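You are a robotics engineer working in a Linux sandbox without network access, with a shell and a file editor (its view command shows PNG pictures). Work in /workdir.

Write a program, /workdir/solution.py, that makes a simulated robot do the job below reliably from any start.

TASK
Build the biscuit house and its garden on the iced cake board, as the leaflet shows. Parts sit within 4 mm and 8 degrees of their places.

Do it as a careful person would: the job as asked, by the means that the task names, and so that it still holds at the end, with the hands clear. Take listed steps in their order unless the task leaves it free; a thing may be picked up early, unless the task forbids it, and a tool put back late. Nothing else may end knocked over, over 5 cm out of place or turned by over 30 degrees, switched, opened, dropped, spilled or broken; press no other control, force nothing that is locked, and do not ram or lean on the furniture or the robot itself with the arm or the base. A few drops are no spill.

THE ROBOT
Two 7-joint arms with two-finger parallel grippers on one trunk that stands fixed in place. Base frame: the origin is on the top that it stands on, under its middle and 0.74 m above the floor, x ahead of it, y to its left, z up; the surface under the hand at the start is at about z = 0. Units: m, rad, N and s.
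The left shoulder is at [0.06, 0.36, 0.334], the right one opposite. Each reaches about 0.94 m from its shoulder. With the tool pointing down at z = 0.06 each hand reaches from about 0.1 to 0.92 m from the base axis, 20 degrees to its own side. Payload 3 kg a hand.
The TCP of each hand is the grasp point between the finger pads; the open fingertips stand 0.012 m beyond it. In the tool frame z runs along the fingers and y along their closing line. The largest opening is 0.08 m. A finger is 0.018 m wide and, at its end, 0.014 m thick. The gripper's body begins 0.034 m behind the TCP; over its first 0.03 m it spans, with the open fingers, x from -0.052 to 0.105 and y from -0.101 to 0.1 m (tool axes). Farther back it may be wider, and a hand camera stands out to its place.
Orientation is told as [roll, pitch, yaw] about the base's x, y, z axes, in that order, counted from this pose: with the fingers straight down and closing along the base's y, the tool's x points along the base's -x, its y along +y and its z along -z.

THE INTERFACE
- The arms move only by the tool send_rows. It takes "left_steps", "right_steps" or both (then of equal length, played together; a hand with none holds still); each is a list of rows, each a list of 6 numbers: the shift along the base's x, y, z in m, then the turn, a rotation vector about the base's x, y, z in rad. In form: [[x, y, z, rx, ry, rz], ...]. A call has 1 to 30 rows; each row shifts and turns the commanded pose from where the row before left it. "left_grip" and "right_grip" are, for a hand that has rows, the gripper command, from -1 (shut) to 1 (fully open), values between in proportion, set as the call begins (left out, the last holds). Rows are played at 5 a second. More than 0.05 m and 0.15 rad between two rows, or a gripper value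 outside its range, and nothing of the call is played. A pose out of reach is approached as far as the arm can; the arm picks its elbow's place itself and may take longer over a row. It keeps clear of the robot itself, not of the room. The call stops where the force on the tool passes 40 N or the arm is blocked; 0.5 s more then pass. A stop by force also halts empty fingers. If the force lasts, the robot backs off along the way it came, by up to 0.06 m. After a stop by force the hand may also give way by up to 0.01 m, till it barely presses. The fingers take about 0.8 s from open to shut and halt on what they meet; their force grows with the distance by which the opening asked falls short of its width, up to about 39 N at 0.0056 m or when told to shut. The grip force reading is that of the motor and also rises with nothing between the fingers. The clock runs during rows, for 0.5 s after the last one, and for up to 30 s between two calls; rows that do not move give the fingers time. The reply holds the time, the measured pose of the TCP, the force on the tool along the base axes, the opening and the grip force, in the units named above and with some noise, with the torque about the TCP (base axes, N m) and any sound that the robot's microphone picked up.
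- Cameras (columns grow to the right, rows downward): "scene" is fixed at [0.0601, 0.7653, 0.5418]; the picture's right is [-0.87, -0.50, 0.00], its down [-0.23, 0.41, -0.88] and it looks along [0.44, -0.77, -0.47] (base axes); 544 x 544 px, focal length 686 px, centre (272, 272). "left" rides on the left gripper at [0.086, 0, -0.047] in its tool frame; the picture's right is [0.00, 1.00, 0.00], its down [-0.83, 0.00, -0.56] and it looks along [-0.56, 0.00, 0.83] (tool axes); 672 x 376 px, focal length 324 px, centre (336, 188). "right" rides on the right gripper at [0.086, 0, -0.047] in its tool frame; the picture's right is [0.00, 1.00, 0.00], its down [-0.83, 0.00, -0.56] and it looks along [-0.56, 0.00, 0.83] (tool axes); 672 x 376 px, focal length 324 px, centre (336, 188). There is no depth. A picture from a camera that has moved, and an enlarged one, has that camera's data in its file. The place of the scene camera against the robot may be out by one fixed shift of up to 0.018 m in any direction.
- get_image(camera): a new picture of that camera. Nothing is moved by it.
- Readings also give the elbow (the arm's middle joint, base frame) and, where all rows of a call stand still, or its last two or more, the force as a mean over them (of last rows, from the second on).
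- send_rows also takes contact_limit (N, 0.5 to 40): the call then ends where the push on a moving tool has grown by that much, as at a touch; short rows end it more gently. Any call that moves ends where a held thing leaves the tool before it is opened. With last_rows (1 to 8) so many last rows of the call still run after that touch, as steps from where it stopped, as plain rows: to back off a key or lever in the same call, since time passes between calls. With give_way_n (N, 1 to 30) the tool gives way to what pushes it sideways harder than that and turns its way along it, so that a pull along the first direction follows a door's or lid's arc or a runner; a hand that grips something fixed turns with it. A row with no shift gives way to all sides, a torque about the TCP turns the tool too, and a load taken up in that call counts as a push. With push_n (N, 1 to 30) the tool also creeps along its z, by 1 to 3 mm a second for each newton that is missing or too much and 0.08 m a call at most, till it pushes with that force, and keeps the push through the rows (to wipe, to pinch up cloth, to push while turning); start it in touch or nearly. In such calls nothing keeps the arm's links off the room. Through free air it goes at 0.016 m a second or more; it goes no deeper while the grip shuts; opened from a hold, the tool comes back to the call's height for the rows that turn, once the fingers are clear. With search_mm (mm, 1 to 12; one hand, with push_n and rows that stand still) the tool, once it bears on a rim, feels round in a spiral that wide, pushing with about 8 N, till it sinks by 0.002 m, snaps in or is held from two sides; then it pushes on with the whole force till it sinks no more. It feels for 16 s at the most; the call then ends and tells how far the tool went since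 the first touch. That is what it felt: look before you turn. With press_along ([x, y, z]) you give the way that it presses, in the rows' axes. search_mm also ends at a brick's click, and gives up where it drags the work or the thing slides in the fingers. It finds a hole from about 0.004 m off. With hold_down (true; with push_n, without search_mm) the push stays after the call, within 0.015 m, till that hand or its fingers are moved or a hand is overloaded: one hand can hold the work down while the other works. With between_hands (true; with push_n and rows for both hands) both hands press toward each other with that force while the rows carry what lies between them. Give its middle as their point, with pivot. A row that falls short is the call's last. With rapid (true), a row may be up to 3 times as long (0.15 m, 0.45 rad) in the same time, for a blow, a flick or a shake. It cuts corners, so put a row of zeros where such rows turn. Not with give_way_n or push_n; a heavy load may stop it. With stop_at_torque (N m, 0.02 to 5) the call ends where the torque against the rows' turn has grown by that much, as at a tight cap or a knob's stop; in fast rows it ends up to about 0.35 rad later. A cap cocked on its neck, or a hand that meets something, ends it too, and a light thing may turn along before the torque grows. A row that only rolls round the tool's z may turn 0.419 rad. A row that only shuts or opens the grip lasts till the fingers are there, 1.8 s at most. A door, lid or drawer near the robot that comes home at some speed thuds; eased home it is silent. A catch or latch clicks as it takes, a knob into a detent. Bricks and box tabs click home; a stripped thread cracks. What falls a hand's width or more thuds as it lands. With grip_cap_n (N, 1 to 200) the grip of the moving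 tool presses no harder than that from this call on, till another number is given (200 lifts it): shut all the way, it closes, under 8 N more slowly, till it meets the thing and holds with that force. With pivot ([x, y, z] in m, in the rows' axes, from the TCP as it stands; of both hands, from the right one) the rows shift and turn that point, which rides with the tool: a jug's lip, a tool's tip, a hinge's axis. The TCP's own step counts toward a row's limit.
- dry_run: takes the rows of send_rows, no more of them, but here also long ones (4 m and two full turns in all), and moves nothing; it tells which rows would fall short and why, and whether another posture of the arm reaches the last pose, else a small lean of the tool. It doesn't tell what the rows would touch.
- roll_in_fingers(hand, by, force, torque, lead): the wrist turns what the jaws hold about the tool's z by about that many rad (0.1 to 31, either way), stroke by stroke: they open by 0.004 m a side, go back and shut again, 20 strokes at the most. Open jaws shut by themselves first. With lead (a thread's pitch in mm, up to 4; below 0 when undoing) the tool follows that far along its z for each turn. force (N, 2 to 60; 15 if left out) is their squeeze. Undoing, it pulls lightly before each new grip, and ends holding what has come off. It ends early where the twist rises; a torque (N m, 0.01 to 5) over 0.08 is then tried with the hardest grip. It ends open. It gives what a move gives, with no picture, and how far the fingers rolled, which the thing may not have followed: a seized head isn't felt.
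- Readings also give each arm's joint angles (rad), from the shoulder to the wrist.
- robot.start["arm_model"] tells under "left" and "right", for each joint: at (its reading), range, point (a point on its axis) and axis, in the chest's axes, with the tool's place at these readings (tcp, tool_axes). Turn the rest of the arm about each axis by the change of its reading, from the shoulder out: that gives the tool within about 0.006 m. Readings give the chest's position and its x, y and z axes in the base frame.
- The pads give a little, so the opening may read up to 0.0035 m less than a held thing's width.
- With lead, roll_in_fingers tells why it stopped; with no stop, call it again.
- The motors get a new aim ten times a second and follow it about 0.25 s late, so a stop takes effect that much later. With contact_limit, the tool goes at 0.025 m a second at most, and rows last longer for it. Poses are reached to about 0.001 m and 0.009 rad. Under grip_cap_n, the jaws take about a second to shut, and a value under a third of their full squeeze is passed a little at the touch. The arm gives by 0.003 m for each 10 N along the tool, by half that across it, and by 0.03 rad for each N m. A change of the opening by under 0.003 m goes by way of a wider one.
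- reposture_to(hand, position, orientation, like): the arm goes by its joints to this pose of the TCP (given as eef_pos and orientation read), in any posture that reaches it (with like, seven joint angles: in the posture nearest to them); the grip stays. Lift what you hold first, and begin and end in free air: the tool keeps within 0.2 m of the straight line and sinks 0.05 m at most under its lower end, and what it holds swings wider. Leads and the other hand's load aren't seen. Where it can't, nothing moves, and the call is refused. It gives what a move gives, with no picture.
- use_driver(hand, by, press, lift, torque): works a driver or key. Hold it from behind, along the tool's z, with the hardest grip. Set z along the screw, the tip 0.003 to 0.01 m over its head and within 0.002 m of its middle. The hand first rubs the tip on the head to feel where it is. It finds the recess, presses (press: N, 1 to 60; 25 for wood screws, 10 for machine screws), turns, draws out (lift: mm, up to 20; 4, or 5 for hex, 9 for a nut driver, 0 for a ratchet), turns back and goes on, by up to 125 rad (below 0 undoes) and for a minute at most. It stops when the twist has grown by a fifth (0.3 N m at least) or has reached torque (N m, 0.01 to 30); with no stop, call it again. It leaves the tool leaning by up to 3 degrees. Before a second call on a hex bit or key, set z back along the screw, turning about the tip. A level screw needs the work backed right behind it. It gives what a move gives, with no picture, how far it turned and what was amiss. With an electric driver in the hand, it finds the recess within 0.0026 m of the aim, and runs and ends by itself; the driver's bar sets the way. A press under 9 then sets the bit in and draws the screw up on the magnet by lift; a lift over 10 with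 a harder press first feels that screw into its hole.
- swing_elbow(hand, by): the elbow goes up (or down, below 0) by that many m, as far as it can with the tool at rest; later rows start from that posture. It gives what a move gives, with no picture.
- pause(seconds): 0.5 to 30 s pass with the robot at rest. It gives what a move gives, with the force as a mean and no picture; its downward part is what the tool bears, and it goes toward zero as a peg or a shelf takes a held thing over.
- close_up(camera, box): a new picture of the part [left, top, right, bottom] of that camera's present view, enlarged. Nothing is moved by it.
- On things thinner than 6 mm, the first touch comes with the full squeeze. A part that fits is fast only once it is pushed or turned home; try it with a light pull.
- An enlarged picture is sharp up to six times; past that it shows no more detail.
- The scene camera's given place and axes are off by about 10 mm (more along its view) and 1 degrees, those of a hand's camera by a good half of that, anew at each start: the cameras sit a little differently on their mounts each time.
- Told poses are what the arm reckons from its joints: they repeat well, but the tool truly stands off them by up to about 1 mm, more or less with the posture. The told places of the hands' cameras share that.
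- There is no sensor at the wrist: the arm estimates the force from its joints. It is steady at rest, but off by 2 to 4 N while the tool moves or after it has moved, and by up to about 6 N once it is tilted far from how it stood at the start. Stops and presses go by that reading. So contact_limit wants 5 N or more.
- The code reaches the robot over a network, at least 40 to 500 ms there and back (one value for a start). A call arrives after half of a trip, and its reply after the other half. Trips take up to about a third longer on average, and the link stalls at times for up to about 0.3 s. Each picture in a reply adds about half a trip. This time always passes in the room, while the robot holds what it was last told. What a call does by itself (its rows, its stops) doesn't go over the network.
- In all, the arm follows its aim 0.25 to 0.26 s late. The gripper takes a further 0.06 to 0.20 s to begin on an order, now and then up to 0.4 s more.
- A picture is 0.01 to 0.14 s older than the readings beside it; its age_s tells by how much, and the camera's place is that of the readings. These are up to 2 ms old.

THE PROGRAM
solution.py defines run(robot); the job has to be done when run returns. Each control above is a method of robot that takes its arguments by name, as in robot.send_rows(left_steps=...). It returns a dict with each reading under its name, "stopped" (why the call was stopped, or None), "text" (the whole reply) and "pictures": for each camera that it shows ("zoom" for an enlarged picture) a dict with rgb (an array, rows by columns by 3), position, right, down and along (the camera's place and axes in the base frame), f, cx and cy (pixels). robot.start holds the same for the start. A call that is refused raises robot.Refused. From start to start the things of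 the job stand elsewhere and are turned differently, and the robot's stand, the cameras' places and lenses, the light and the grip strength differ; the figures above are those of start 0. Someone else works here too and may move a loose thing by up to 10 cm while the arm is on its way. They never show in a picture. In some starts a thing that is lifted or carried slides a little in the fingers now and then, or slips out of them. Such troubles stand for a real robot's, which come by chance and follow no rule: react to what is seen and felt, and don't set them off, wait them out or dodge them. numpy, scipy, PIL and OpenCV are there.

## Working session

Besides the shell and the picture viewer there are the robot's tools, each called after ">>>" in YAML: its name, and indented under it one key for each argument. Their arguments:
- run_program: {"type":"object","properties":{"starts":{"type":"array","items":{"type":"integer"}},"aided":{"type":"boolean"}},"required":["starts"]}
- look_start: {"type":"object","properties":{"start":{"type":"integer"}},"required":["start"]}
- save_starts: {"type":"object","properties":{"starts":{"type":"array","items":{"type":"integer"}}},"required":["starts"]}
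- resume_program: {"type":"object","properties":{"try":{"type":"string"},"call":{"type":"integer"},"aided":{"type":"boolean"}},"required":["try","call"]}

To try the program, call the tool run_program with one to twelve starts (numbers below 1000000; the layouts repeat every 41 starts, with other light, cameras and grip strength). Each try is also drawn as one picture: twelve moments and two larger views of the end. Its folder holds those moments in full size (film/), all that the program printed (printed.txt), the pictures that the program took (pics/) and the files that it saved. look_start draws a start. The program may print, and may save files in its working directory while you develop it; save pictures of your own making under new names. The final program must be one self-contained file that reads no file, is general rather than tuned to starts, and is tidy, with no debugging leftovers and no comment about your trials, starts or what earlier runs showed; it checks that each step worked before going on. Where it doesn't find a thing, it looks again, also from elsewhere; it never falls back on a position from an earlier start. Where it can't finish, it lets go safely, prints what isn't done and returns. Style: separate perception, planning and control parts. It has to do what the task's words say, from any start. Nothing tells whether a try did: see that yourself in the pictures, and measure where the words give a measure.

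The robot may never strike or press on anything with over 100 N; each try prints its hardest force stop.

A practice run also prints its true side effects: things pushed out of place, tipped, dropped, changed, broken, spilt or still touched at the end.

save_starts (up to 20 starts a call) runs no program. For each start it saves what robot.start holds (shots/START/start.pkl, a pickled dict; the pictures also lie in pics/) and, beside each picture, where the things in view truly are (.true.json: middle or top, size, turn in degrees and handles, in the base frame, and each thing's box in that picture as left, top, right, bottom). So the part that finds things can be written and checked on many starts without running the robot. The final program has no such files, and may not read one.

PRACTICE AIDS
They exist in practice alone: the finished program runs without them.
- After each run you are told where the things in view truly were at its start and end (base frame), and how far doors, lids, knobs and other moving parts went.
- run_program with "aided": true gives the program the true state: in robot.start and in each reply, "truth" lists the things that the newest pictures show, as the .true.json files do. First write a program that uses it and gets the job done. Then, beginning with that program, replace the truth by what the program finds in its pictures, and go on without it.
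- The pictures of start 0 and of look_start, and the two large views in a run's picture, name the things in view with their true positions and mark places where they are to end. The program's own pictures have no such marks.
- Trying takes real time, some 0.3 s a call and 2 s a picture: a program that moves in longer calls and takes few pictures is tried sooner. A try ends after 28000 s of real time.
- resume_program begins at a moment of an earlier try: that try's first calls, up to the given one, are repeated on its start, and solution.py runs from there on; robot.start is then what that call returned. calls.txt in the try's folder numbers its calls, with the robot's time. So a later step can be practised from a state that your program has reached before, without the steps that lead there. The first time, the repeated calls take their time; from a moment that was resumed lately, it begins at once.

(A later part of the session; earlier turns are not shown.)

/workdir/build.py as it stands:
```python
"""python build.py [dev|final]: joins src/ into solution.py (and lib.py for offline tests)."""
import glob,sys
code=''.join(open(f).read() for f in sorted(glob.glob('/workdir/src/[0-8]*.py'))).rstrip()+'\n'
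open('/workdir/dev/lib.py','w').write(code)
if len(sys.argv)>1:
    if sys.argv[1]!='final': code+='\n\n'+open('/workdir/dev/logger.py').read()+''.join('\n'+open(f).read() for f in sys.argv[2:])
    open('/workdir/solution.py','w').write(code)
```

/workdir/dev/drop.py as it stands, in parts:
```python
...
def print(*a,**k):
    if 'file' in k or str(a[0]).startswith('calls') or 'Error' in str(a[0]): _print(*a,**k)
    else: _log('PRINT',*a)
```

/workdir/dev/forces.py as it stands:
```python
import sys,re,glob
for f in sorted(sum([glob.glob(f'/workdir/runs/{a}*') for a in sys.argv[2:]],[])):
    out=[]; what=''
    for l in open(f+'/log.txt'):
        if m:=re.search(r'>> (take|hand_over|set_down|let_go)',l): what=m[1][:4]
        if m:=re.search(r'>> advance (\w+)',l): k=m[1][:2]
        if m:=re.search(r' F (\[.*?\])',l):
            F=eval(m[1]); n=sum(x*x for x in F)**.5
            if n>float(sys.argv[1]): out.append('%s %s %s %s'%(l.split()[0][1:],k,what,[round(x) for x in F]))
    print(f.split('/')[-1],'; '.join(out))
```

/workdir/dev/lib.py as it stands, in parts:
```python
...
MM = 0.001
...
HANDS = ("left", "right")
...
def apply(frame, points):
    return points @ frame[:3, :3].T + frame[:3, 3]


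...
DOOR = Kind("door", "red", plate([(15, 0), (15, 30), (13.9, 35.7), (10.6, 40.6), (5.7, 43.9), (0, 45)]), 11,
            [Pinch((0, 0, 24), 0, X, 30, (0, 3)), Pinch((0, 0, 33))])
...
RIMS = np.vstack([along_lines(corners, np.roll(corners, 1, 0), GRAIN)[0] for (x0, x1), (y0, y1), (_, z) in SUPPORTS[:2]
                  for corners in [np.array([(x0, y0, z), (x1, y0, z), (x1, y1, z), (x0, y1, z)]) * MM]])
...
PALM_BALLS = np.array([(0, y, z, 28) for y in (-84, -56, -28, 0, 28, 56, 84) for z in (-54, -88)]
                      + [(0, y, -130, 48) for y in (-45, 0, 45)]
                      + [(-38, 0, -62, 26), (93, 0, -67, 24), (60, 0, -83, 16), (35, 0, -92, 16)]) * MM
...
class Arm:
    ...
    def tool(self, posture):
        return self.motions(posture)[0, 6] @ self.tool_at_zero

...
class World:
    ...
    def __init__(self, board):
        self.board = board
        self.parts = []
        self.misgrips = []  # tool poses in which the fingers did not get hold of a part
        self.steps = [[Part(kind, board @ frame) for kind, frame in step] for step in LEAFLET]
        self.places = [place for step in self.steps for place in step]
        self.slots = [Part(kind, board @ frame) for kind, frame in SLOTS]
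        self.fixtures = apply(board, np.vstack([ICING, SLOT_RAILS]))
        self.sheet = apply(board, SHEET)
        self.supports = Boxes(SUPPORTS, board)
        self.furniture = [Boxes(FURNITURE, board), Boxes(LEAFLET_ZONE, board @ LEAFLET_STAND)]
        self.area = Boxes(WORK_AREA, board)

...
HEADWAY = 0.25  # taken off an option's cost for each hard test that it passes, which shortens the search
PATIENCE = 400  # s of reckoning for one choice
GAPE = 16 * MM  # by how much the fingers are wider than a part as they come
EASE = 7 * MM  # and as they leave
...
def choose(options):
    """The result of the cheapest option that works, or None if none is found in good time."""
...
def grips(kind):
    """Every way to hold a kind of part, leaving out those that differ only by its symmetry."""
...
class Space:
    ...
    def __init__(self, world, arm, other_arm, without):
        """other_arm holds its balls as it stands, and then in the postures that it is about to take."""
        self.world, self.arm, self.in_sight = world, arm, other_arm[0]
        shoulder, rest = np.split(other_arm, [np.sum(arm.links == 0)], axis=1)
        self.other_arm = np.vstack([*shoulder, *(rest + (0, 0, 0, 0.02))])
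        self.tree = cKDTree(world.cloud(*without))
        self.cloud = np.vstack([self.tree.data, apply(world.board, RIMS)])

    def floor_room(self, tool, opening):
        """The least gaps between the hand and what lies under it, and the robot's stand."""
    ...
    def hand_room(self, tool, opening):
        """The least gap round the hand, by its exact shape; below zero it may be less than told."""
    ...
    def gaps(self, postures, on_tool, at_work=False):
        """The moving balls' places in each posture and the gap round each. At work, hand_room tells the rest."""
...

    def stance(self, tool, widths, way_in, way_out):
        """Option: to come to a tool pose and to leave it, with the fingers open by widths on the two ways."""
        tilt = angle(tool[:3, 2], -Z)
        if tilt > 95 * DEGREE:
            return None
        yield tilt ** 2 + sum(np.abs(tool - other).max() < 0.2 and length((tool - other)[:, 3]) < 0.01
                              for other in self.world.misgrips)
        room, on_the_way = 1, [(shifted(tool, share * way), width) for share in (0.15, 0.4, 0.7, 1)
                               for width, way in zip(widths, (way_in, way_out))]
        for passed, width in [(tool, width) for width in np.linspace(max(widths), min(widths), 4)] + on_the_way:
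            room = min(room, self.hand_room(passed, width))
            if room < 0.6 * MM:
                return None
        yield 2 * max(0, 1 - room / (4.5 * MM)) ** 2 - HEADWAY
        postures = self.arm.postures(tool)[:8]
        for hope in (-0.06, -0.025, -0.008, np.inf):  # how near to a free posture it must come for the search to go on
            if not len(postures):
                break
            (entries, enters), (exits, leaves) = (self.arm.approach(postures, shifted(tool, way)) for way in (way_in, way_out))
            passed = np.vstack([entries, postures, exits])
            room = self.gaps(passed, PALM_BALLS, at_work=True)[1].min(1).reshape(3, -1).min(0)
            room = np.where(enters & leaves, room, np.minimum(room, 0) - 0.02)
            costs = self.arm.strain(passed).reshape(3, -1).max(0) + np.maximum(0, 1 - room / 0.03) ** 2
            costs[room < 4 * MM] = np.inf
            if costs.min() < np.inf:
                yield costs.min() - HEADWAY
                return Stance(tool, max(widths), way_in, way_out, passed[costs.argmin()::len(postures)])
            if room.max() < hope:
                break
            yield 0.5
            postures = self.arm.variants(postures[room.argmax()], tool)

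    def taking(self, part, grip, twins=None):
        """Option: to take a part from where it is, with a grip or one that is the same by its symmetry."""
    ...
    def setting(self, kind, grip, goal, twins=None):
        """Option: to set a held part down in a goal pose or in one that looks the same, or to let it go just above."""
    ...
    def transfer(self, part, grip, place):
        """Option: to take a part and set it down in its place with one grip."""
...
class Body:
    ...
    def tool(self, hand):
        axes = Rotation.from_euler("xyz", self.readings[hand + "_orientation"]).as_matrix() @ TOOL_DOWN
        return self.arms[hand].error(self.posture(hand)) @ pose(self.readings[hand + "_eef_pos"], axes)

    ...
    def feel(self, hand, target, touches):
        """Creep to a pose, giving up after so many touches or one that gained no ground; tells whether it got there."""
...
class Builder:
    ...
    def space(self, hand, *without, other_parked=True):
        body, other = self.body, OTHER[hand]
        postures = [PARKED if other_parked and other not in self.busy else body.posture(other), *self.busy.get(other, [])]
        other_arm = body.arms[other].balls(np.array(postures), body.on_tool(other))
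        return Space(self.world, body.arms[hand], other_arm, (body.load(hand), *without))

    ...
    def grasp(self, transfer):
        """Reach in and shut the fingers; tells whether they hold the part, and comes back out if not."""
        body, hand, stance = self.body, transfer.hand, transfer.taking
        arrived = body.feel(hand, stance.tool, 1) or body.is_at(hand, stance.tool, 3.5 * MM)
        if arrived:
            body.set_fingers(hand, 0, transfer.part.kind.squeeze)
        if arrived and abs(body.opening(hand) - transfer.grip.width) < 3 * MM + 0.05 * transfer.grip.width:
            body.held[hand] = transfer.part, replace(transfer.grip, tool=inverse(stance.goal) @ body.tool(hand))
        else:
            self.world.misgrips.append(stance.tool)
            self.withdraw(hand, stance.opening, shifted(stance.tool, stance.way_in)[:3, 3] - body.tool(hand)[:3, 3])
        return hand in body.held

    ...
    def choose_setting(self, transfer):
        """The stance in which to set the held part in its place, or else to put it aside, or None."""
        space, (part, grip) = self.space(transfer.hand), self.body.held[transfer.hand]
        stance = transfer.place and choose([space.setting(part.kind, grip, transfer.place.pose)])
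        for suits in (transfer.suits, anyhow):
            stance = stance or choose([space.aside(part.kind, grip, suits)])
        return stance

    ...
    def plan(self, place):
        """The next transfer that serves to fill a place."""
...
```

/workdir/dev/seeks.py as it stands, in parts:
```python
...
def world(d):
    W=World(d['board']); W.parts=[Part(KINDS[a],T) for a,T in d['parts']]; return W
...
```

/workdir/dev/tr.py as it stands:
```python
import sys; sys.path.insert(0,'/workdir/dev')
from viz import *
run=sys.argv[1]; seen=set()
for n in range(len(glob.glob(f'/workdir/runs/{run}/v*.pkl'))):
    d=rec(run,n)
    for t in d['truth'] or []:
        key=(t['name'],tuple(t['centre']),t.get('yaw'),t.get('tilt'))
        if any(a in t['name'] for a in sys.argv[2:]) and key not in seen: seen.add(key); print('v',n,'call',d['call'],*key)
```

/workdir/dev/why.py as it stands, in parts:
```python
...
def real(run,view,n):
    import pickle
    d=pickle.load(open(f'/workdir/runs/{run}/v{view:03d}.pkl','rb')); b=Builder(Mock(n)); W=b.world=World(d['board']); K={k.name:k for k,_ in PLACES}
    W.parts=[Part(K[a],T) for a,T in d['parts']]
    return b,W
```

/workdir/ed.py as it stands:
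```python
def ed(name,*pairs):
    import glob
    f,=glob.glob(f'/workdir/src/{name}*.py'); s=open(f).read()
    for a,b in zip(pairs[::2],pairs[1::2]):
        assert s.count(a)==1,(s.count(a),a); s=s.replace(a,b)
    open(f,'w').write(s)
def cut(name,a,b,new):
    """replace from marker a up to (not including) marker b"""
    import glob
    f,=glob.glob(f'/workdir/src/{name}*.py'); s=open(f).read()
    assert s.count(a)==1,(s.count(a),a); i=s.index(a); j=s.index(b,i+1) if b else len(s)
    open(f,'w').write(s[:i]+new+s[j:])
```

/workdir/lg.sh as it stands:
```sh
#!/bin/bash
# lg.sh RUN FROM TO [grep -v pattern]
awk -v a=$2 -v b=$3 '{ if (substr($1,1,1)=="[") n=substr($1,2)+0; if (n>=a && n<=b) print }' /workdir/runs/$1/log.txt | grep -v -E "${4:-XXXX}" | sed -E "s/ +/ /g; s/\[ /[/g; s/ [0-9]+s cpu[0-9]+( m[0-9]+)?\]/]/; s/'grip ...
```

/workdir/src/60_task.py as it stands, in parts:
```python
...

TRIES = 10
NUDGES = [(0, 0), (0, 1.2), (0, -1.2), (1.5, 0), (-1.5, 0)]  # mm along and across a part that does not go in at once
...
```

```bash
cd /workdir && ./lg.sh 027_start70 169 195 "view" 150 | head -24; cat > /tmp/t.py <<'E'
import sys; sys.path.insert(0,'/workdir/dev')
from why import *
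b,W=real('027_start70',58,29); b.confirm=lambda *a:None; pl=W.places[4]
t=b.plan(pl); print(t.hand,fmt(t.grip.tool),t.suits)
for h in HANDS:
  s=b.space(h,t.part)
  for g in grips(DOOR):
    st=choose([s.setting(DOOR,g,pl.pose)]); tk=choose([s.taking(t.part,g)])
    if st: print(h,(g.tool[:3,3]*1e3).round(),g.tool[:3,2].round(2),'set room %.1f arm %.1f'%(s.hand_room(st.tool,st.opening)*1e3,s.gaps(st.postures,PALM_BALLS,True)[1].min()*1e3),tk and 'take %.1f'%(s.hand_room(tk.tool,tk.opening)*1e3))
E
python /tmp/t.py
```

```text
[169] track gable [50, 51] [345.9 53.9 22.3] [0.2 0.1 89.8] sup 0.95 n 217 rough 0.15 doubt 0.68 moved [-0.5 0.2 -0.2] [0.2 0.1 0. ]
[169] >> advance door 1
[170] repost right [0.25 -0.43 0.05 2.19 0.22 1.45 -1.1 ] dq 0.01 [-0.7 -1.7 0.2] w 0.0125 
[171] repost right [0.1 -1.05 0. 2.45 0. 1.55 0.1 ] dq 0.01 [-0.8 -1.3 -0.1] w 0.0125 
[172] repost left [0.57 0.06 0.16 2.06 0.32 1.42 0.62] dq 0.02 [-0.1 0. -0.2] w 0.0125 
[173] BOARD [0.1 0.05 -0.31] n 222 agree 0.97
[173] >> take right [304.2 -240.5 9.7] [-0.2 0.5 89.9] grip [0. -3. 29.] tool [-1. 30. -0.] q [0.3 0.2 0. 2.8 0.3 0.7 0.1]
[174] rows right 4 [0. 0. 0. 0. 0. 0.] {cap: 15, 'right_grip': 0.15} -> [0.316, -0.3342, 0.523] [0.021, -0.19, -0.004] F [0.9, -1.8, -0.6] w 0.0465 0.
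[174] >> come_to right [307.1 -240.3 38.9] [-1. 30. -0.] goal [304.2 -240.5 9.7] [-0.2 0.5 89.9]
[175] repost left [0.33 -0.49 0.09 2.25 0.16 1.49 0.36] dq 0.01 [-0.6 0. 0.4] w 0.0125 
[176] repost left [0.1 -1.05 0. 2.45 0. 1.55 0.1 ] dq 0.00 [-0.3 0.4 0.5] w 0.0125 
[177] repost right [0.14 -0.97 0.22 2.4 0.15 1.52 0.29] dq 0.00 [-0. -0.7 -0.1] w 0.0465 
[178] repost right [0.33 0.07 0. 2.69 0.2 0.89 0.17] dq 0.05 [-0. -0.5 0.6] w 0.0465 
[180] rows right 30 [-26.2 0.1 -46.2 0.5 -1. 1.6] {lim: 7} -> [0.3129, -0.2399, 0.0503] [-0.009, 0.522, -0.009] F [0.9, -0.5, -0.8] w 0.0465 0.1 
[181] rows right 7 [-6.1 0. -10.8 0.1 -0.2 0.4] {lim: 7} -> [0.3062, -0.2403, 0.0399] [-0.009, 0.522, -0.009] F [1.2, 0.5, 0.0] w 0.0465 0.1 
[182] rows right 9 [0. 0. 0. 0. 0. 0.] {cap: 15, 'right_grip': -1.0} -> [0.3063, -0.2403, 0.04] [-0.009, 0.522, -0.009] F [1.3, 0.4, 0.1] w 0.029 13.9
[183] rows right 12 [0.7 1.2 58.5 0.4 -1.3 1.9] -> [0.3077, -0.2391, 0.0985] [-0.009, 0.52, -0.009] F [0.3, 0.2, -2.7] w 0.029 13.5 
[183] >> come_to right [306.1 -241.2 40.6] [-0. 30. -0.] goal [304. -240.4 10. ] [0. 0. 89.8]
[184] repost right [0.33 -0. 0.03 2.79 0.24 0.87 0.17] dq 0.05 [0. -0.6 0.6] w 0.029 
[186] repost left [0.54 -0.72 0.09 2.67 -0.48 0.85 0.71] dq 0.03 [-0. 0.4 0.3] w 0.0125 
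[187] repost left [0.99 -0.39 0.18 2.89 -0.97 0.15 1.32] dq 0.02 [-0.7 -0.5 0.5] w 0.0125 
[188] repost left [0.96 -0.07 0.32 2.59 -1.03 0.26 1.45] dq 0.03 [-0.2 -0.4 0.2] w 0.0125 
[189] track door [54, 55] [304.1 -241.5 66.8] [-0.4 0.2 89.9] sup 0.97 n 85 rough 0.11 doubt 1.04 moved [-0.3 0.1 0.2] [-0.3 0.3 0.1]
[190] rows right 8 [0.1 0.9 -39.9 3.6 6.2 -2.4] -> [0.3063, -0.2403, 0.057] [0.002, 0.524, -0.004] F [0.1, 0.0, -1.0] w 0.029 13.5 
right [ 0.  -3.  29.2] [180. -30.  90.] <function anyhow at 0x7ff51ff8b4c0>
left [ 0. -3. 29.] [ 0.    0.5  -0.87] set room 1.1 arm 76.9 take 10.0
left [ 0. -2. 26.] [ 0.    0.71 -0.71] set room 1.7 arm 45.8 None
left [ 0. -4. 28.] [ 0.    0.71 -0.71] set room 3.3 arm 43.7 take 1.0
left [ 0.  2. 26.] [ 0.   -0.71 -0.71] set room 1.7 arm 18.4 None
right [ 0. -3. 29.] [ 0.    0.5  -0.87] set room 1.1 arm 79.4 take 10.0
right [ 0. -2. 26.] [ 0.    0.71 -0.71] set room 1.7 arm 45.8 None
right [ 0. -4. 28.] [ 0.    0.71 -0.71] set room 3.3 arm 43.6 take 1.0
```

```bash
cd /workdir && for r in 65 66 67 71 72; do echo -n "$r: "; grep -h BOARD runs/027_start$r/log.txt | sed 's/.*BOARD//; s/ n .*//' | python -c "
import sys,re
print(' '.join('(%.1f %.1f %.1f)'%tuple(map(float,re.findall(r'-?[\d.]+',l))) for l in sys.stdin))"; done; python dev/story.py 027; python dev/forces.py 7 027; for r in 026_start53 027_start66; do grep -B14 "PRINT At the orange" runs/$r/log.txt | grep -v "repost\|!!" | sed 's/ [0-9]*s cpu[0-9]* m[0-9]*//' | cut -c1-150; python dev/tr.py $r orange; done
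```

```text
65: (-0.0 -0.0 0.0) (0.0 -0.5 -0.1) (0.1 -0.5 -0.4) (-0.2 -0.4 -0.2) (-0.1 -0.1 -0.3) (0.0 -0.6 0.3) (0.0 -0.5 -0.4) (0.0 -0.3 -0.2) (-0.0 -0.4 -0.1) (0.1 -0.4 -0.1) (0.2 -0.7 0.2) (0.0 -0.4 -0.2) (0.2 -0.7 -0.1) (0.2 -0.5 -0.2) (0.2 -0.6 -0.0) (-0.0 -0.3 0.1) (-0.3 -0.3 0.6)
66: (0.0 0.0 -0.6) (-0.2 0.0 -1.0) (-0.2 0.3 -0.2) (-0.2 0.2 -1.4) (-0.0 0.3 -0.6) (-0.2 0.3 -0.4) (-0.2 0.2 -0.0) (-0.3 0.1 -1.7) (-0.2 0.4 -0.7) (-0.3 0.2 -0.1) (-0.7 1.1 0.7) (0.6 -1.2 -1.8) (-0.1 0.2 0.9) (-0.0 0.1 0.4) (-0.1 0.4 0.7) (-0.1 0.2 -0.2) (0.5 0.2 1.0) (-0.2 0.5 0.8) (-0.1 -0.0 0.8) (0.2 0.1 -1.5) (-0.0 0.4 -0.5) (-0.1 0.1 -0.1) (0.1 0.1 0.6) (0.2 0.2 -0.1)
67: (-0.0 -0.1 0.2) (0.2 -0.1 -0.1) (0.2 0.1 -0.6) (-0.1 -0.2 -0.4) (-0.1 -0.2 -0.7) (0.0 -0.1 -0.5) (0.3 0.1 -0.4) (-0.1 0.0 -0.1) (0.1 -0.3 -0.4) (0.3 0.0 -0.1) (0.6 -0.4 1.4) (0.8 -0.5 1.2) (-0.3 0.5 -0.8) (-0.2 0.1 0.0) (-0.3 0.1 -0.1) (-0.1 0.1 -0.6) (-0.1 0.3 -0.2)
71: (-0.2 -0.1 -0.6) (-0.2 -0.3 0.3) (-0.1 0.2 -0.2) (0.3 -0.2 -0.4) (-0.1 -0.2 -0.9) (-0.2 0.1 -0.8) (-0.4 0.1 -0.2) (-0.3 0.5 -1.1) (-0.3 -0.0 -0.8) (-0.0 -0.2 -0.6) (-0.3 -0.3 0.1) (-0.0 -0.1 0.8) (-0.3 -0.1 -1.4) (0.3 -0.7 1.0) (0.4 -0.4 0.7) (-0.2 0.1 0.6) (0.0 -0.1 -0.1) (-0.2 0.1 -0.2) (-0.1 -0.1 -0.3) (-0.2 -0.3 0.2) (-0.3 -0.0 0.5) (-0.2 -0.2 -0.2) (-0.0 -0.2 -0.2)
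72: (0.1 0.0 0.1) (-0.3 -0.2 -0.2) (-0.1 0.1 -0.8) (-0.2 -0.3 -0.1) (-0.2 -0.1 -0.1) (-0.1 -0.2 -0.2) (-0.3 -0.1 -0.3) (-0.3 -0.1 -0.6) (-0.2 -0.2 -0.5) (-0.4 0.1 -0.1) (-0.3 -0.1 -0.4) (-0.5 -0.2 -1.2) (-0.4 -0.1 0.2) (-0.2 -0.2 -0.8) (-0.3 -0.2 -0.0) (-0.3 -0.2 -0.2) (-0.1 0.2 -0.4) (-0.3 -0.1 -0.6) (-0.4 -0.1 -0.4)

== 027_start65
== 027_start66!668 orange gumdrop is no, S or -0/-0, r[0 0 19] l[3 0 19] r[5 0 18] 
== 027_start67
== 027_start68
== 027_start70
== 027_start71!409 slipped out of finge, !410 right arm did not ar, S sh 102/14 sup0.85, r[-13 12 24] letgo !445 could not be set on , S sh 88/1, r[0 12 3] !498 other hand did not g, l[0 0 31] l[-2 0 68] r[0 0 63] r[3 0 29] l[27 0 28] l[-3 0 19] r[3 0 19] l[3 0 19] 
== 027_start72!484 has slid in fingers, r[3 0 19] l[0 0 19] l[0 0 19] 
027_start65 
027_start66 
027_start67 244 ro take [7, -2, -2]
027_start68 
027_start70 
027_start71 
027_start72 
v 172 call 683 orange gumdrop (0.464, -0.491, 0.01) -102.0 0
v 197 call 776 orange gumdrop (0.27, -0.134, 0.033) 152.0 0
```

```bash
cd /workdir && cat > /tmp/e.py <<'E'
from ed import *
ed('30','self.misgrips = []  # tool poses in which the fingers did not get hold of a part','self.tried = []  # tool poses in which the fingers have reached for a part; another try is to differ')
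ed('40','self.world.misgrips','self.world.tried','''    def stance(self, tool, widths, way_in, way_out):
        """Option: to come to a tool pose and to leave it, with the fingers open by widths on the two ways."""
''','''    def stance(self, tool, widths, way_in, way_out):
        """Option: to come to a tool pose and to leave it, with the fingers open by widths on the two ways."""
''','''            if room < 0.6 * MM:
                return None
        yield 2 * max(0, 1 - room / (4.5 * MM)) ** 2 - HEADWAY
''','''            if room < HAND_GAP - self.leniency:
                return None
        yield 2 * max(0, 1 - room / (4.5 * MM)) ** 2 + 3 * (room < HAND_GAP) - HEADWAY
''','costs[room < 4 * MM] = np.inf','costs[room < ARM_GAP - self.leniency] = np.inf',
'''        self.cloud = np.vstack([self.tree.data, apply(world.board, RIMS)])
''','''        self.cloud = np.vstack([self.tree.data, apply(world.board, RIMS)])
        self.leniency = 0  # by how much the gaps may fall short
''','''GAPE = 16''','''HAND_GAP, ARM_GAP = 0.6 * MM, 4 * MM  # the least room that a plan leaves round the hand and the arm at work
GAPE = 16''')
ed('60','''            self.world.misgrips.append(stance.tool)
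''','','''        arrived = body.feel(hand, stance.tool, 1) or''','''        self.world.tried.append(stance.tool)
        arrived = body.feel(hand, stance.tool, 1) or''','''        stance = transfer.place and choose(''','''        space.leniency = 1.5 * MM  # no grip turns out quite as planned
        stance = transfer.place and choose(''')
E
python - < /tmp/e.py; python build.py; grep -n misgrips -r dev/*.py src | head; ./lg.sh 027_start71 405 530 "view\|repost\|!!\|come_to" 160 | grep -v "rows.* 4 \[" | head -60
```

```text
[405] rows right 30 [0.6 -27. -45.1 2.1 -1.4 -3.3] {lim: 7} -> [0.415, -0.4371, 0.0605] [-0.007, 0.525, 1.569] F [-0.6, -0.8, 1.4] w 0.0216 0.1 
[406] rows right 7 [0.1 -6.3 -10.5 0.5 -0.3 -0.8] {lim: 7} -> [0.4153, -0.4425, 0.0503] [-0.007, 0.525, 1.569] F [-1.4, 0.7, -1.0] w 0.0216 0.1 
[407] rows right 9 [0. 0. 0. 0. 0. 0.] {cap: 15, 'right_grip': -1.0} -> [0.415, -0.4429, 0.0503] [-0.009, 0.525, 1.558] F [-2.2, -0.4, 0.5] w 0.0046 13.5 
[408] rows right 12 [0.3 -0.8 59. 0.3 -0.1 8. ] -> [0.4155, -0.4439, 0.1088] [-0.009, 0.525, 1.569] F [-1.4, -0.2, 0.1] w 0.0046 13.5 
[408] >> come_to right [349.8 -216.7 63.1] [0. 30. 90.] goal [350.5 -219. 22.5] [0. 0. 90.1]
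[409] !! come_to it slipped out of the fingers
[409] !! advance it slipped out of the fingers
[409] >> advance short tree half 1
[410] repost right [0.1 -1.05 0. 2.45 0. 1.55 0.1 ] dq 1.02 [33.3 118.7 -404.2] w 0.0008 {'stopped': 'stopped (right hand): the held thing left the tool; the co
[410] !! advance the right arm did not arrive: stopped (right hand): the held thing left the tool; the commanded pose is now the measured one
[410] >> advance short tree half 1
[411] repost right [0.1 -1.05 0. 2.45 0. 1.55 0.1 ] dq 0.00 [0.2 0.6 -0.1] w 0.0008 
[412] repost left [0.38 -0.39 0.1 2.12 0.17 1.49 0.43] dq 0.00 [0.3 1. 0.1] w 0.0127 
[413] repost left [0.66 0.28 0.2 1.79 0.33 1.44 0.76] dq 0.01 [0.2 0.6 -0.9] w 0.0127 
[414] view 105 left f 324 eye [0.326 -0.103 0.378] along [0.09 0.01 -1. ]
[414] BOARD [0.3 -0.68 0.96] n 231 agree 0.88
[414] >> seek 
[415] repost left [0.86 0.04 0.14 2.09 0.28 1.04 1.38] dq 0.08 [0.5 0.3 0.2] w 0.0127 
[416] repost left [0.95 0.4 0.17 1.79 0.23 0.95 1.49] dq 0.01 [0.3 0.1 0.2] w 0.0127 
[417] view 106 left f 324 eye [0.262 -0.267 0.303] along [0.3 0.18 -0.94]
[418] repost left [0.93 0.69 0.19 1.35 -0.13 1.13 -2.79] dq 0.05 [0.3 0.3 -0.5] w 0.0127 
[419] view 107 left f 324 eye [0.47 -0.338 0.267] along [-0.42 0.4 -0.82]
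[420] repost left [0.85 0.41 0.13 1.8 -0.05 0.94 -1.62] dq 0.01 [0.3 0.7 -0.4] w 0.0127 
[421] view 108 left f 324 eye [0.498 -0.133 0.267] along [-0.5 -0.3 -0.82]
[422] repost left [0.96 0.17 0.16 2.16 -0.04 0.8 0.09] dq 0.04 [0.6 0.7 0.2] w 0.0127 
[423] view 109 left f 324 eye [0.266 -0.069 0.267] along [0.29 -0.5 -0.82]
[423] fit_resting short tree half [403.5 -290.9 23.2] [101.8 13.9 92.7] sup 0.85 n 430 rough 0.35 doubt 0.66
[423] search short tree half [403.5 -290.9 23.2] [101.8 13.9 92.7] sup 0.85 n 430 rough 0.35 doubt 0.66
[423] >> review 
[424] repost left [0.89 0.77 0.14 1.38 -0.1 1. -1.31] dq 0.03 [0.9 0.7 -0. ] w 0.0127 
[425] view 110 left f 804 eye [0.517 -0.199 0.207] along [-0.41 -0.41 -0.82]
[426] repost left [1.24 0.76 -0.02 1.43 -0.33 0.95 1.68] dq 0.01 [0.4 0.4 0.2] w 0.0127 
[427] view 111 left f 1099 eye [0.255 -0.335 0.166] along [0.74 0.2 -0.64]
[427] fit_resting short tree half [402.9 -292.7 20.2] [97.4 13.8 93.1] sup 0.97 n 264 rough 0.15 doubt 0.65
[427] >> take right [402.9 -292.7 20.2] [97.4 13.8 93.1] grip [-13. 12. 24.] tool [7. -1. 95.] q [0.1 0.3 0. 2.7 0. 0.3 -1.6]
[428] >> come_to right [428.6 -300. 31.8] [7. -1. 95.] goal [402.3 -294.6 20.2] [97.4 13.8 97.3]
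[429] repost left [1.2 0.47 -0.06 1.93 -0.38 0.72 1.69] dq 0.00 [0.6 1.1 0.1] w 0.0127 
[430] repost left [0.65 -0.29 -0.03 2.19 -0.19 1.14 0.9 ] dq 0.03 [0.3 1.1 -0.4] w 0.0127 
[431] repost left [0.1 -1.05 0. 2.45 0. 1.55 0.1 ] dq 0.01 [-0.6 1. 0.1] w 0.0127 
[432] repost right [0.1 -0.49 0.03 2.58 0.03 1.02 -0.73] dq 0.01 [0. 1.1 -0.2] w 0.0637 
[433] repost right [0.1 0.08 0.05 2.7 0.05 0.49 -1.56] dq 0.03 [-0.1 1.6 -0.2] w 0.0637 
[434] view 112 right f 634 eye [0.45 -0.376 0.14 ] along [-0.17 0.56 -0.81]
[435] rows right 30 [-6.6 -0.9 -52.1 0.6 -3.6 -4.8] {lim: 7} -> [0.4312, -0.3006, 0.0455] [0.121, -0.019, 1.665] F [-2.5, -1.8, 0.0] w 0.0637 0.1 
[436] rows right 7 [-1.5 -0.2 -12.2 0.1 -0.8 -1.1] {lim: 7} -> [0.4297, -0.3003, 0.033] [0.119, -0.019, 1.656] F [-3.6, -0.7, 2.2] w 0.0637 0.1 
[437] rows right 9 [0. 0. 0. 0. 0. 0.] {cap: 15, 'right_grip': -1.0} -> [0.4297, -0.3002, 0.033] [0.119, -0.019, 1.656] F [-2.9, -0.3, 1.9] w 0.0446 11.9 
[438] rows right 8 [-0.9 -0.9 38.8 -0.4 7.5 5.3] -> [0.4287, -0.3009, 0.0715] [0.129, -0.019, 1.663] F [-1.4, -0.1, -1.3] w 0.0446 12.2 
[438] >> let_go 
[438] >> come_to right [181. -9.9 26.2] [0. 0. 45.] goal [168. 12.5 10.1] [90.4 15. 45.4]
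[439] repost right [0.12 -0.08 0.03 2.72 0.05 0.63 -1.55] dq 0.00 [-0.3 1. -0.4] w 0.0446 
[440] repost right [1.02 -0.62 0.15 2.89 0.15 0.61 0.23] dq 0.02 [-1.1 -0.1 0.3] w 0.0446 
[441] repost right [1.04 0.09 0.18 2.81 -0.07 0.25 0.5 ] dq 0.02 [-1. -0.1 -0. ] w 0.0446 
[442] rows right 30 [0. 0. -52.6 0. 0. 0. ] {lim: 7} -> [0.1814, -0.0098, 0.0282] [0.003, -0.002, 0.785] F [-1.9, -0.6, 1.2] w 0.0446 12.9 
[443] rows right 2 [0. 0. -3.5 0. 0. 0. ] {lim: 7} -> [0.1809, -0.0101, 0.0245] [0.005, -0.004, 0.785] F [-1.3, -1.8, 1.9] w 0.0446 11.7 
[445] rows right 17 [0. 0. 80. 0. 0. 0.] -> [0.1812, -0.0104, 0.1044] [0.005, -0.004, 0.785] F [-0.8, -1.8, -1.0] w 0.0635 0.1 
[445] !! advance it could not be set on its foot as it was held
[445] >> advance short tree half 1
[446] repost right [0.55 -0.52 0.12 2.64 0. 0.93 0.27] dq 0.01 [-1. 0.6 -0.1] w 0.0635 
[447] repost right [0.1 -1.05 0. 2.45 0. 1.55 0.1 ] dq 0.01 [-0.7 0.6 -0.2] w 0.0635 
[448] repost left [0.38 -0.39 0.1 2.12 0.17 1.49 0.43] dq 0.01 [0.8 1.5 -0.4] w 0.0127 
[449] repost left [0.66 0.28 0.2 1.79 0.33 1.44 0.76] dq 0.00 [1.2 1.1 -0.4] w 0.0127 
```

```bash
cd /workdir && sed -i 's/^TRIES = 10/TRIES = 12  # for each place/' src/60_task.py && python build.py && python build.py dev
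```

```text
(no output)
```

>>> run_program:
  starts: [74,75,77,81,84,57,70]
  aided: true

```text
start 74: the program ran to its end; ended at 1384 s after 588 calls; force stops 0; side effects: none; picture: runs/028_start74/film.png
truly, at the start (base frame, m): biscuit wall middle [0.24, 0.185, 0.039], turned -90.0 degrees; biscuit roof middle [0.332, 0.185, 0.045], turned -90.0 degrees; biscuit gable middle [0.424, 0.185, 0.06], turned -90.0 degrees; biscuit fence middle [0.36, -0.34, 0.027], turned -90.0 degrees; short tree half middle [0.415, -0.34, 0.034], turned -90.0 degrees; tall tree half middle [0.47, -0.34, 0.048], turned -90.0 degrees; biscuit wall middle [0.286, 0.185, 0.039], turned -90.0 degrees; biscuit roof middle [0.378, 0.185, 0.045], turned -90.0 degrees; biscuit gable middle [0.47, 0.185, 0.06], turned -90.0 degrees; biscuit fence middle [0.36, -0.445, 0.027], turned -90.0 degrees; short tree half middle [0.415, -0.445, 0.034], turned -90.0 degrees; tall tree half middle [0.47, -0.445, 0.048], turned -90.0 degrees; biscuit door middle [0.305, -0.34, 0.032], turned -90.0 degrees; biscuit chimney middle [0.16, -0.227, 0.021], turned 49.0 degrees; yellow gumdrop middle [0.537, -0.304, 0.01], turned 72.0 degrees; purple gumdrop middle [0.179, -0.143, 0.01], turned 8.0 degrees
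truly, at the end (base frame, m): biscuit wall middle [0.391, -0.085, 0.052], turned -180.0 degrees; biscuit roof middle [0.39, -0.015, 0.101], turned 0.0 degrees; biscuit gable middle [0.347, -0.045, 0.073], turned -90.0 degrees; biscuit fence middle [0.257, 0.01, 0.04], turned -89.0 degrees; short tree half middle [0.35, -0.22, 0.047], turned -89.0 degrees; tall tree half middle [0.423, -0.17, 0.061], turned 0.0 degrees; biscuit wall middle [0.39, -0.005, 0.052], turned -180.0 degrees; biscuit roof middle [0.39, -0.076, 0.102], turned 0.0 degrees; biscuit gable middle [0.434, -0.045, 0.073], turned -90.0 degrees; biscuit fence middle [0.257, -0.1, 0.04], turned 90.0 degrees; short tree half middle [0.424, -0.17, 0.047], turned -90.0 degrees; tall tree half middle [0.35, -0.219, 0.061], turned -180.0 degrees; biscuit door middle [0.326, -0.045, 0.045], turned 90.0 degrees; biscuit chimney middle [0.392, -0.045, 0.138], turned 90.0 degrees; yellow gumdrop middle [0.321, -0.145, 0.033], turned 152.0 degrees; purple gumdrop middle [0.27, -0.183, 0.033], turned -68.0 degrees
The house and its garden are built.
calls 554 views 149 clock 1384.0 cpu 122 MB 549

start 75: the program ran to its end; ended at 1586 s after 650 calls; force stops 0; side effects: none; picture: runs/028_start75/film.png
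truly, at the start (base frame, m): biscuit wall middle [0.24, 0.085, 0.039], turned -90.0 degrees; biscuit roof middle [0.332, 0.085, 0.045], turned -90.0 degrees; biscuit gable middle [0.424, 0.085, 0.06], turned -90.0 degrees; biscuit fence middle [0.36, -0.44, 0.027], turned -90.0 degrees; short tree half middle [0.415, -0.44, 0.034], turned -90.0 degrees; tall tree half middle [0.47, -0.44, 0.048], turned -90.0 degrees; biscuit wall middle [0.286, 0.085, 0.039], turned -90.0 degrees; biscuit roof middle [0.378, 0.085, 0.045], turned -90.0 degrees; biscuit gable middle [0.47, 0.085, 0.06], turned -90.0 degrees; biscuit fence middle [0.36, -0.545, 0.027], turned -90.0 degrees; short tree half middle [0.415, -0.545, 0.034], turned -90.0 degrees; tall tree half middle [0.47, -0.545, 0.048], turned -90.0 degrees; biscuit door middle [0.305, -0.44, 0.032], turned -90.0 degrees; biscuit chimney middle [0.251, -0.508, 0.031], turned -141.0 degrees; yellow gumdrop middle [0.199, -0.485, 0.01], turned -66.0 degrees; biscuit house leaflet middle [0.62, -0.015, 0.133], turned -90.0 degrees
truly, at the end (base frame, m): biscuit wall middle [0.39, -0.106, 0.052], turned -180.0 degrees; biscuit roof middle [0.39, -0.115, 0.101], turned 180.0 degrees; biscuit gable middle [0.346, -0.145, 0.073], turned -90.0 degrees; biscuit fence middle [0.258, -0.09, 0.04], turned -90.0 degrees; short tree half middle [0.35, -0.32, 0.047], turned -89.0 degrees; tall tree half middle [0.424, -0.27, 0.061], turned 180.0 degrees; biscuit wall middle [0.39, -0.185, 0.052], turned -180.0 degrees; biscuit roof middle [0.39, -0.175, 0.101], turned 0.0 degrees; biscuit gable middle [0.433, -0.145, 0.073], turned -90.0 degrees; biscuit fence middle [0.258, -0.2, 0.04], turned 89.0 degrees; short tree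 half middle [0.423, -0.269, 0.047], turned -90.0 degrees; tall tree half middle [0.351, -0.319, 0.061], turned 179.0 degrees; biscuit door middle [0.326, -0.145, 0.045], turned 90.0 degrees; biscuit chimney middle [0.39, -0.145, 0.138], turned -90.0 degrees; yellow gumdrop middle [0.319, -0.245, 0.033], turned 176.0 degrees; purple gumdrop middle [0.27, -0.283, 0.033], turned -62.0 degrees
At the wall: it has slid in the fingers.
At the fence: it has slid in the fingers.
The house and its garden are built.
calls 609 views 155 clock 1585.4 cpu 191 MB 516

start 77: the program ran to its end; ended at 1251 s after 636 calls; force stops 0; side effects: none; picture: runs/028_start77/film.png
truly, at the start (base frame, m): biscuit wall middle [0.24, 0.285, 0.039], turned -90.0 degrees; biscuit roof middle [0.332, 0.285, 0.045], turned -90.0 degrees; biscuit gable middle [0.424, 0.285, 0.06], turned -90.0 degrees; biscuit fence middle [0.36, -0.24, 0.027], turned -90.0 degrees; short tree half middle [0.415, -0.24, 0.034], turned -90.0 degrees; tall tree half middle [0.47, -0.24, 0.048], turned -90.0 degrees; biscuit wall middle [0.286, 0.285, 0.039], turned -90.0 degrees; biscuit roof middle [0.378, 0.285, 0.045], turned -90.0 degrees; biscuit gable middle [0.47, 0.285, 0.06], turned -90.0 degrees; biscuit fence middle [0.36, -0.345, 0.027], turned -90.0 degrees; short tree half middle [0.415, -0.345, 0.034], turned -90.0 degrees; tall tree half middle [0.47, -0.345, 0.048], turned -90.0 degrees; biscuit door middle [0.305, -0.24, 0.032], turned -90.0 degrees; biscuit chimney middle [0.434, -0.443, 0.021], turned 15.0 degrees; yellow gumdrop middle [0.191, 0.016, 0.01], turned 135.0 degrees; purple gumdrop middle [0.163, -0.224, 0.01], turned 157.0 degrees
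truly, at the end (base frame, m): biscuit wall middle [0.391, 0.095, 0.052], turned -180.0 degrees; biscuit roof middle [0.39, 0.025, 0.102], turned 0.0 degrees; biscuit gable middle [0.434, 0.055, 0.073], turned 90.0 degrees; biscuit fence middle [0.256, 0.109, 0.04], turned -90.0 degrees; short tree half middle [0.35, -0.12, 0.047], turned -89.0 degrees; tall tree half middle [0.423, -0.07, 0.061], turned 180.0 degrees; biscuit wall middle [0.39, 0.015, 0.052], turned -180.0 degrees; biscuit roof middle [0.389, 0.085, 0.102], turned 0.0 degrees; biscuit gable middle [0.347, 0.055, 0.073], turned -90.0 degrees; biscuit fence middle [0.256, -0.001, 0.04], turned 90.0 degrees; short tree half middle [0.423, -0.069, 0.047], turned -90.0 degrees; tall tree half middle [0.35, -0.119, 0.061], turned -179.0 degrees; biscuit door middle [0.325, 0.056, 0.045], turned 90.0 degrees; biscuit chimney middle [0.389, 0.055, 0.138], turned 90.0 degrees; yellow gumdrop middle [0.32, -0.045, 0.033], turned 180.0 degrees; purple gumdrop middle [0.27, -0.083, 0.033], turned 154.0 degrees
The house and its garden are built.
calls 599 views 159 clock 1251.4 cpu 113 MB 564

start 81: the program ran to its end; ended at 1434 s after 695 calls; force stops 0; side effects: none; picture: runs/028_start81/film.png
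truly, at the start (base frame, m): biscuit wall middle [0.24, 0.285, 0.039], turned -90.0 degrees; biscuit roof middle [0.332, 0.285, 0.045], turned -90.0 degrees; biscuit gable middle [0.424, 0.285, 0.06], turned -90.0 degrees; biscuit fence middle [0.36, -0.24, 0.027], turned -90.0 degrees; short tree half middle [0.415, -0.24, 0.034], turned -90.0 degrees; tall tree half middle [0.47, -0.24, 0.048], turned -90.0 degrees; biscuit wall middle [0.286, 0.285, 0.039], turned -90.0 degrees; biscuit roof middle [0.378, 0.285, 0.045], turned -90.0 degrees; biscuit gable middle [0.47, 0.285, 0.06], turned -90.0 degrees; biscuit fence middle [0.36, -0.345, 0.027], turned -90.0 degrees; short tree half middle [0.415, -0.345, 0.034], turned -90.0 degrees; tall tree half middle [0.47, -0.345, 0.048], turned -90.0 degrees; biscuit door middle [0.305, -0.24, 0.032], turned -90.0 degrees; yellow gumdrop middle [0.508, -0.25, 0.01], turned 9.0 degrees; purple gumdrop middle [0.282, -0.447, 0.01], turned 117.0 degrees; biscuit house leaflet middle [0.62, 0.185, 0.133], turned -90.0 degrees
truly, at the end (base frame, m): biscuit wall middle [0.391, 0.095, 0.052], turned -180.0 degrees; biscuit roof middle [0.39, 0.026, 0.101], turned 0.0 degrees; biscuit gable middle [0.435, 0.055, 0.073], turned 90.0 degrees; biscuit fence middle [0.257, 0.109, 0.04], turned -89.0 degrees; short tree half middle [0.423, -0.069, 0.047], turned -91.0 degrees; tall tree half middle [0.423, -0.07, 0.061], turned 180.0 degrees; biscuit wall middle [0.39, 0.015, 0.052], turned 180.0 degrees; biscuit roof middle [0.39, 0.086, 0.101], turned 0.0 degrees; biscuit gable middle [0.347, 0.056, 0.073], turned -90.0 degrees; biscuit fence middle [0.257, 0.0, 0.04], turned 90.0 degrees; short tree half middle [0.35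, -0.119, 0.047], turned -89.0 degrees; tall tree half middle [0.351, -0.118, 0.061], turned -180.0 degrees; biscuit door middle [0.327, 0.056, 0.045], turned 90.0 degrees; biscuit chimney middle [0.389, 0.056, 0.137], turned -90.0 degrees; yellow gumdrop middle [0.321, -0.044, 0.033], turned -68.0 degrees; purple gumdrop middle [0.27, -0.082, 0.033], turned 76.0 degrees
The house and its garden are built.
calls 655 views 176 clock 1434.3 cpu 146 MB 543

start 84: the program ran to its end; ended at 1350 s after 626 calls; force stops 0; side effects: none; picture: runs/028_start84/film.png
truly, at the start (base frame, m): biscuit wall middle [0.24, 0.285, 0.039], turned -90.0 degrees; biscuit roof middle [0.332, 0.285, 0.045], turned -90.0 degrees; biscuit gable middle [0.424, 0.285, 0.06], turned -90.0 degrees; biscuit fence middle [0.36, -0.24, 0.027], turned -90.0 degrees; short tree half middle [0.415, -0.24, 0.034], turned -90.0 degrees; tall tree half middle [0.47, -0.24, 0.048], turned -90.0 degrees; biscuit wall middle [0.286, 0.285, 0.039], turned -90.0 degrees; biscuit roof middle [0.378, 0.285, 0.045], turned -90.0 degrees; biscuit gable middle [0.47, 0.285, 0.06], turned -90.0 degrees; biscuit fence middle [0.36, -0.345, 0.027], turned -90.0 degrees; short tree half middle [0.415, -0.345, 0.034], turned -90.0 degrees; tall tree half middle [0.47, -0.345, 0.048], turned -90.0 degrees; biscuit door middle [0.305, -0.24, 0.032], turned -90.0 degrees; biscuit chimney middle [0.327, -0.369, 0.031], turned 86.0 degrees; yellow gumdrop middle [0.472, -0.435, 0.01], turned -117.0 degrees; purple gumdrop middle [0.541, -0.224, 0.01], turned 117.0 degrees
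truly, at the end (base frame, m): biscuit wall middle [0.39, 0.095, 0.052], turned 180.0 degrees; biscuit roof middle [0.39, 0.025, 0.101], turned 0.0 degrees; biscuit gable middle [0.347, 0.055, 0.073], turned 90.0 degrees; biscuit fence middle [0.257, 0.11, 0.04], turned -89.0 degrees; short tree half middle [0.424, -0.07, 0.047], turned -90.0 degrees; tall tree half middle [0.35, -0.119, 0.061], turned 0.0 degrees; biscuit wall middle [0.39, 0.015, 0.052], turned 180.0 degrees; biscuit roof middle [0.39, 0.085, 0.101], turned 180.0 degrees; biscuit gable middle [0.434, 0.054, 0.073], turned -90.0 degrees; biscuit fence middle [0.256, 0.001, 0.04], turned 90.0 degrees; short tree half middle [0.35, -0.119, 0.047], turned -90.0 degrees; tall tree half middle [0.423, -0.07, 0.061], turned 180.0 degrees; biscuit door middle [0.326, 0.055, 0.045], turned 91.0 degrees; biscuit chimney middle [0.39, 0.055, 0.137], turned -90.0 degrees; yellow gumdrop middle [0.32, -0.046, 0.033], turned 58.0 degrees; purple gumdrop middle [0.27, -0.083, 0.033], turned -131.0 degrees
The house and its garden are built.
calls 589 views 152 clock 1349.5 cpu 99 MB 435

start 57: the program ran to its end; ended at 1298 s after 630 calls; force stops 0; side effects: none; picture: runs/028_start57/film.png
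truly, at the start (base frame, m): biscuit wall middle [0.24, 0.185, 0.039], turned -90.0 degrees; biscuit roof middle [0.332, 0.185, 0.045], turned -90.0 degrees; biscuit gable middle [0.424, 0.185, 0.06], turned -90.0 degrees; biscuit fence middle [0.36, -0.34, 0.027], turned -90.0 degrees; short tree half middle [0.415, -0.34, 0.034], turned -90.0 degrees; tall tree half middle [0.47, -0.34, 0.048], turned -90.0 degrees; biscuit wall middle [0.286, 0.185, 0.039], turned -90.0 degrees; biscuit roof middle [0.378, 0.185, 0.045], turned -90.0 degrees; biscuit gable middle [0.47, 0.185, 0.06], turned -90.0 degrees; biscuit fence middle [0.36, -0.445, 0.027], turned -90.0 degrees; short tree half middle [0.415, -0.445, 0.034], turned -90.0 degrees; tall tree half middle [0.47, -0.445, 0.048], turned -90.0 degrees; biscuit door middle [0.305, -0.34, 0.032], turned -90.0 degrees; biscuit chimney middle [0.513, -0.398, 0.025], turned -125.0 degrees; yellow gumdrop middle [0.522, -0.344, 0.01], turned 151.0 degrees; purple gumdrop middle [0.521, -0.214, 0.01], turned -180.0 degrees
truly, at the end (base frame, m): biscuit wall middle [0.391, -0.085, 0.052], turned 180.0 degrees; biscuit roof middle [0.39, -0.015, 0.102], turned 0.0 degrees; biscuit gable middle [0.347, -0.045, 0.073], turned -90.0 degrees; biscuit fence middle [0.257, 0.01, 0.04], turned -90.0 degrees; short tree half middle [0.423, -0.17, 0.047], turned -90.0 degrees; tall tree half middle [0.423, -0.17, 0.061], turned 180.0 degrees; biscuit wall middle [0.391, -0.005, 0.052], turned 180.0 degrees; biscuit roof middle [0.39, -0.075, 0.102], turned 0.0 degrees; biscuit gable middle [0.435, -0.045, 0.073], turned -90.0 degrees; biscuit fence middle [0.258, -0.1, 0.04], turned 90.0 degrees; short tree half middle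 [0.35, -0.22, 0.047], turned -89.0 degrees; tall tree half middle [0.35, -0.22, 0.061], turned 180.0 degrees; biscuit door middle [0.326, -0.045, 0.045], turned 90.0 degrees; biscuit chimney middle [0.39, -0.045, 0.138], turned -90.0 degrees; yellow gumdrop middle [0.319, -0.145, 0.033], turned 69.0 degrees; purple gumdrop middle [0.27, -0.183, 0.033], turned 171.0 degrees
The house and its garden are built.
calls 596 views 164 clock 1297.5 cpu 136 MB 472

start 70: the program ran to its end; ended at 1325 s after 598 calls; force stops 0; side effects: none; picture: runs/028_start70/film.png
truly, at the start (base frame, m): biscuit wall middle [0.24, 0.285, 0.039], turned -90.0 degrees; biscuit roof middle [0.332, 0.285, 0.045], turned -90.0 degrees; biscuit gable middle [0.424, 0.285, 0.06], turned -90.0 degrees; biscuit fence middle [0.36, -0.24, 0.027], turned -90.0 degrees; short tree half middle [0.415, -0.24, 0.034], turned -90.0 degrees; tall tree half middle [0.47, -0.24, 0.048], turned -90.0 degrees; biscuit wall middle [0.286, 0.285, 0.039], turned -90.0 degrees; biscuit roof middle [0.378, 0.285, 0.045], turned -90.0 degrees; biscuit gable middle [0.47, 0.285, 0.06], turned -90.0 degrees; biscuit fence middle [0.36, -0.345, 0.027], turned -90.0 degrees; short tree half middle [0.415, -0.345, 0.034], turned -90.0 degrees; tall tree half middle [0.47, -0.345, 0.048], turned -90.0 degrees; biscuit door middle [0.305, -0.24, 0.032], turned -90.0 degrees; biscuit chimney middle [0.304, -0.438, 0.021], turned -117.0 degrees; yellow gumdrop middle [0.56, -0.34, 0.01], turned -60.0 degrees; purple gumdrop middle [0.453, -0.422, 0.01], turned 65.0 degrees
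truly, at the end (base frame, m): biscuit wall middle [0.39, 0.095, 0.052], turned -180.0 degrees; biscuit roof middle [0.39, 0.025, 0.102], turned 0.0 degrees; biscuit gable middle [0.434, 0.056, 0.073], turned 90.0 degrees; biscuit fence middle [0.257, 0.11, 0.04], turned -90.0 degrees; short tree half middle [0.423, -0.071, 0.047], turned -90.0 degrees; tall tree half middle [0.423, -0.071, 0.061], turned -1.0 degrees; biscuit wall middle [0.39, 0.015, 0.052], turned 180.0 degrees; biscuit roof middle [0.39, 0.086, 0.102], turned -180.0 degrees; biscuit gable middle [0.347, 0.055, 0.073], turned -90.0 degrees; biscuit fence middle [0.257, 0.0, 0.04], turned 90.0 degrees; short tree half middle [0.35, -0.121, 0.047], turned -90.0 degrees; tall tree half middle [0.35, -0.12, 0.061], turned 180.0 degrees; biscuit door middle [0.326, 0.055, 0.045], turned 89.0 degrees; biscuit chimney middle [0.39, 0.056, 0.138], turned -90.0 degrees; yellow gumdrop middle [0.319, -0.046, 0.033], turned 122.0 degrees; purple gumdrop middle [0.269, -0.082, 0.033], turned -10.0 degrees
The house and its garden are built.
calls 562 views 146 clock 1324.5 cpu 102 MB 455
```

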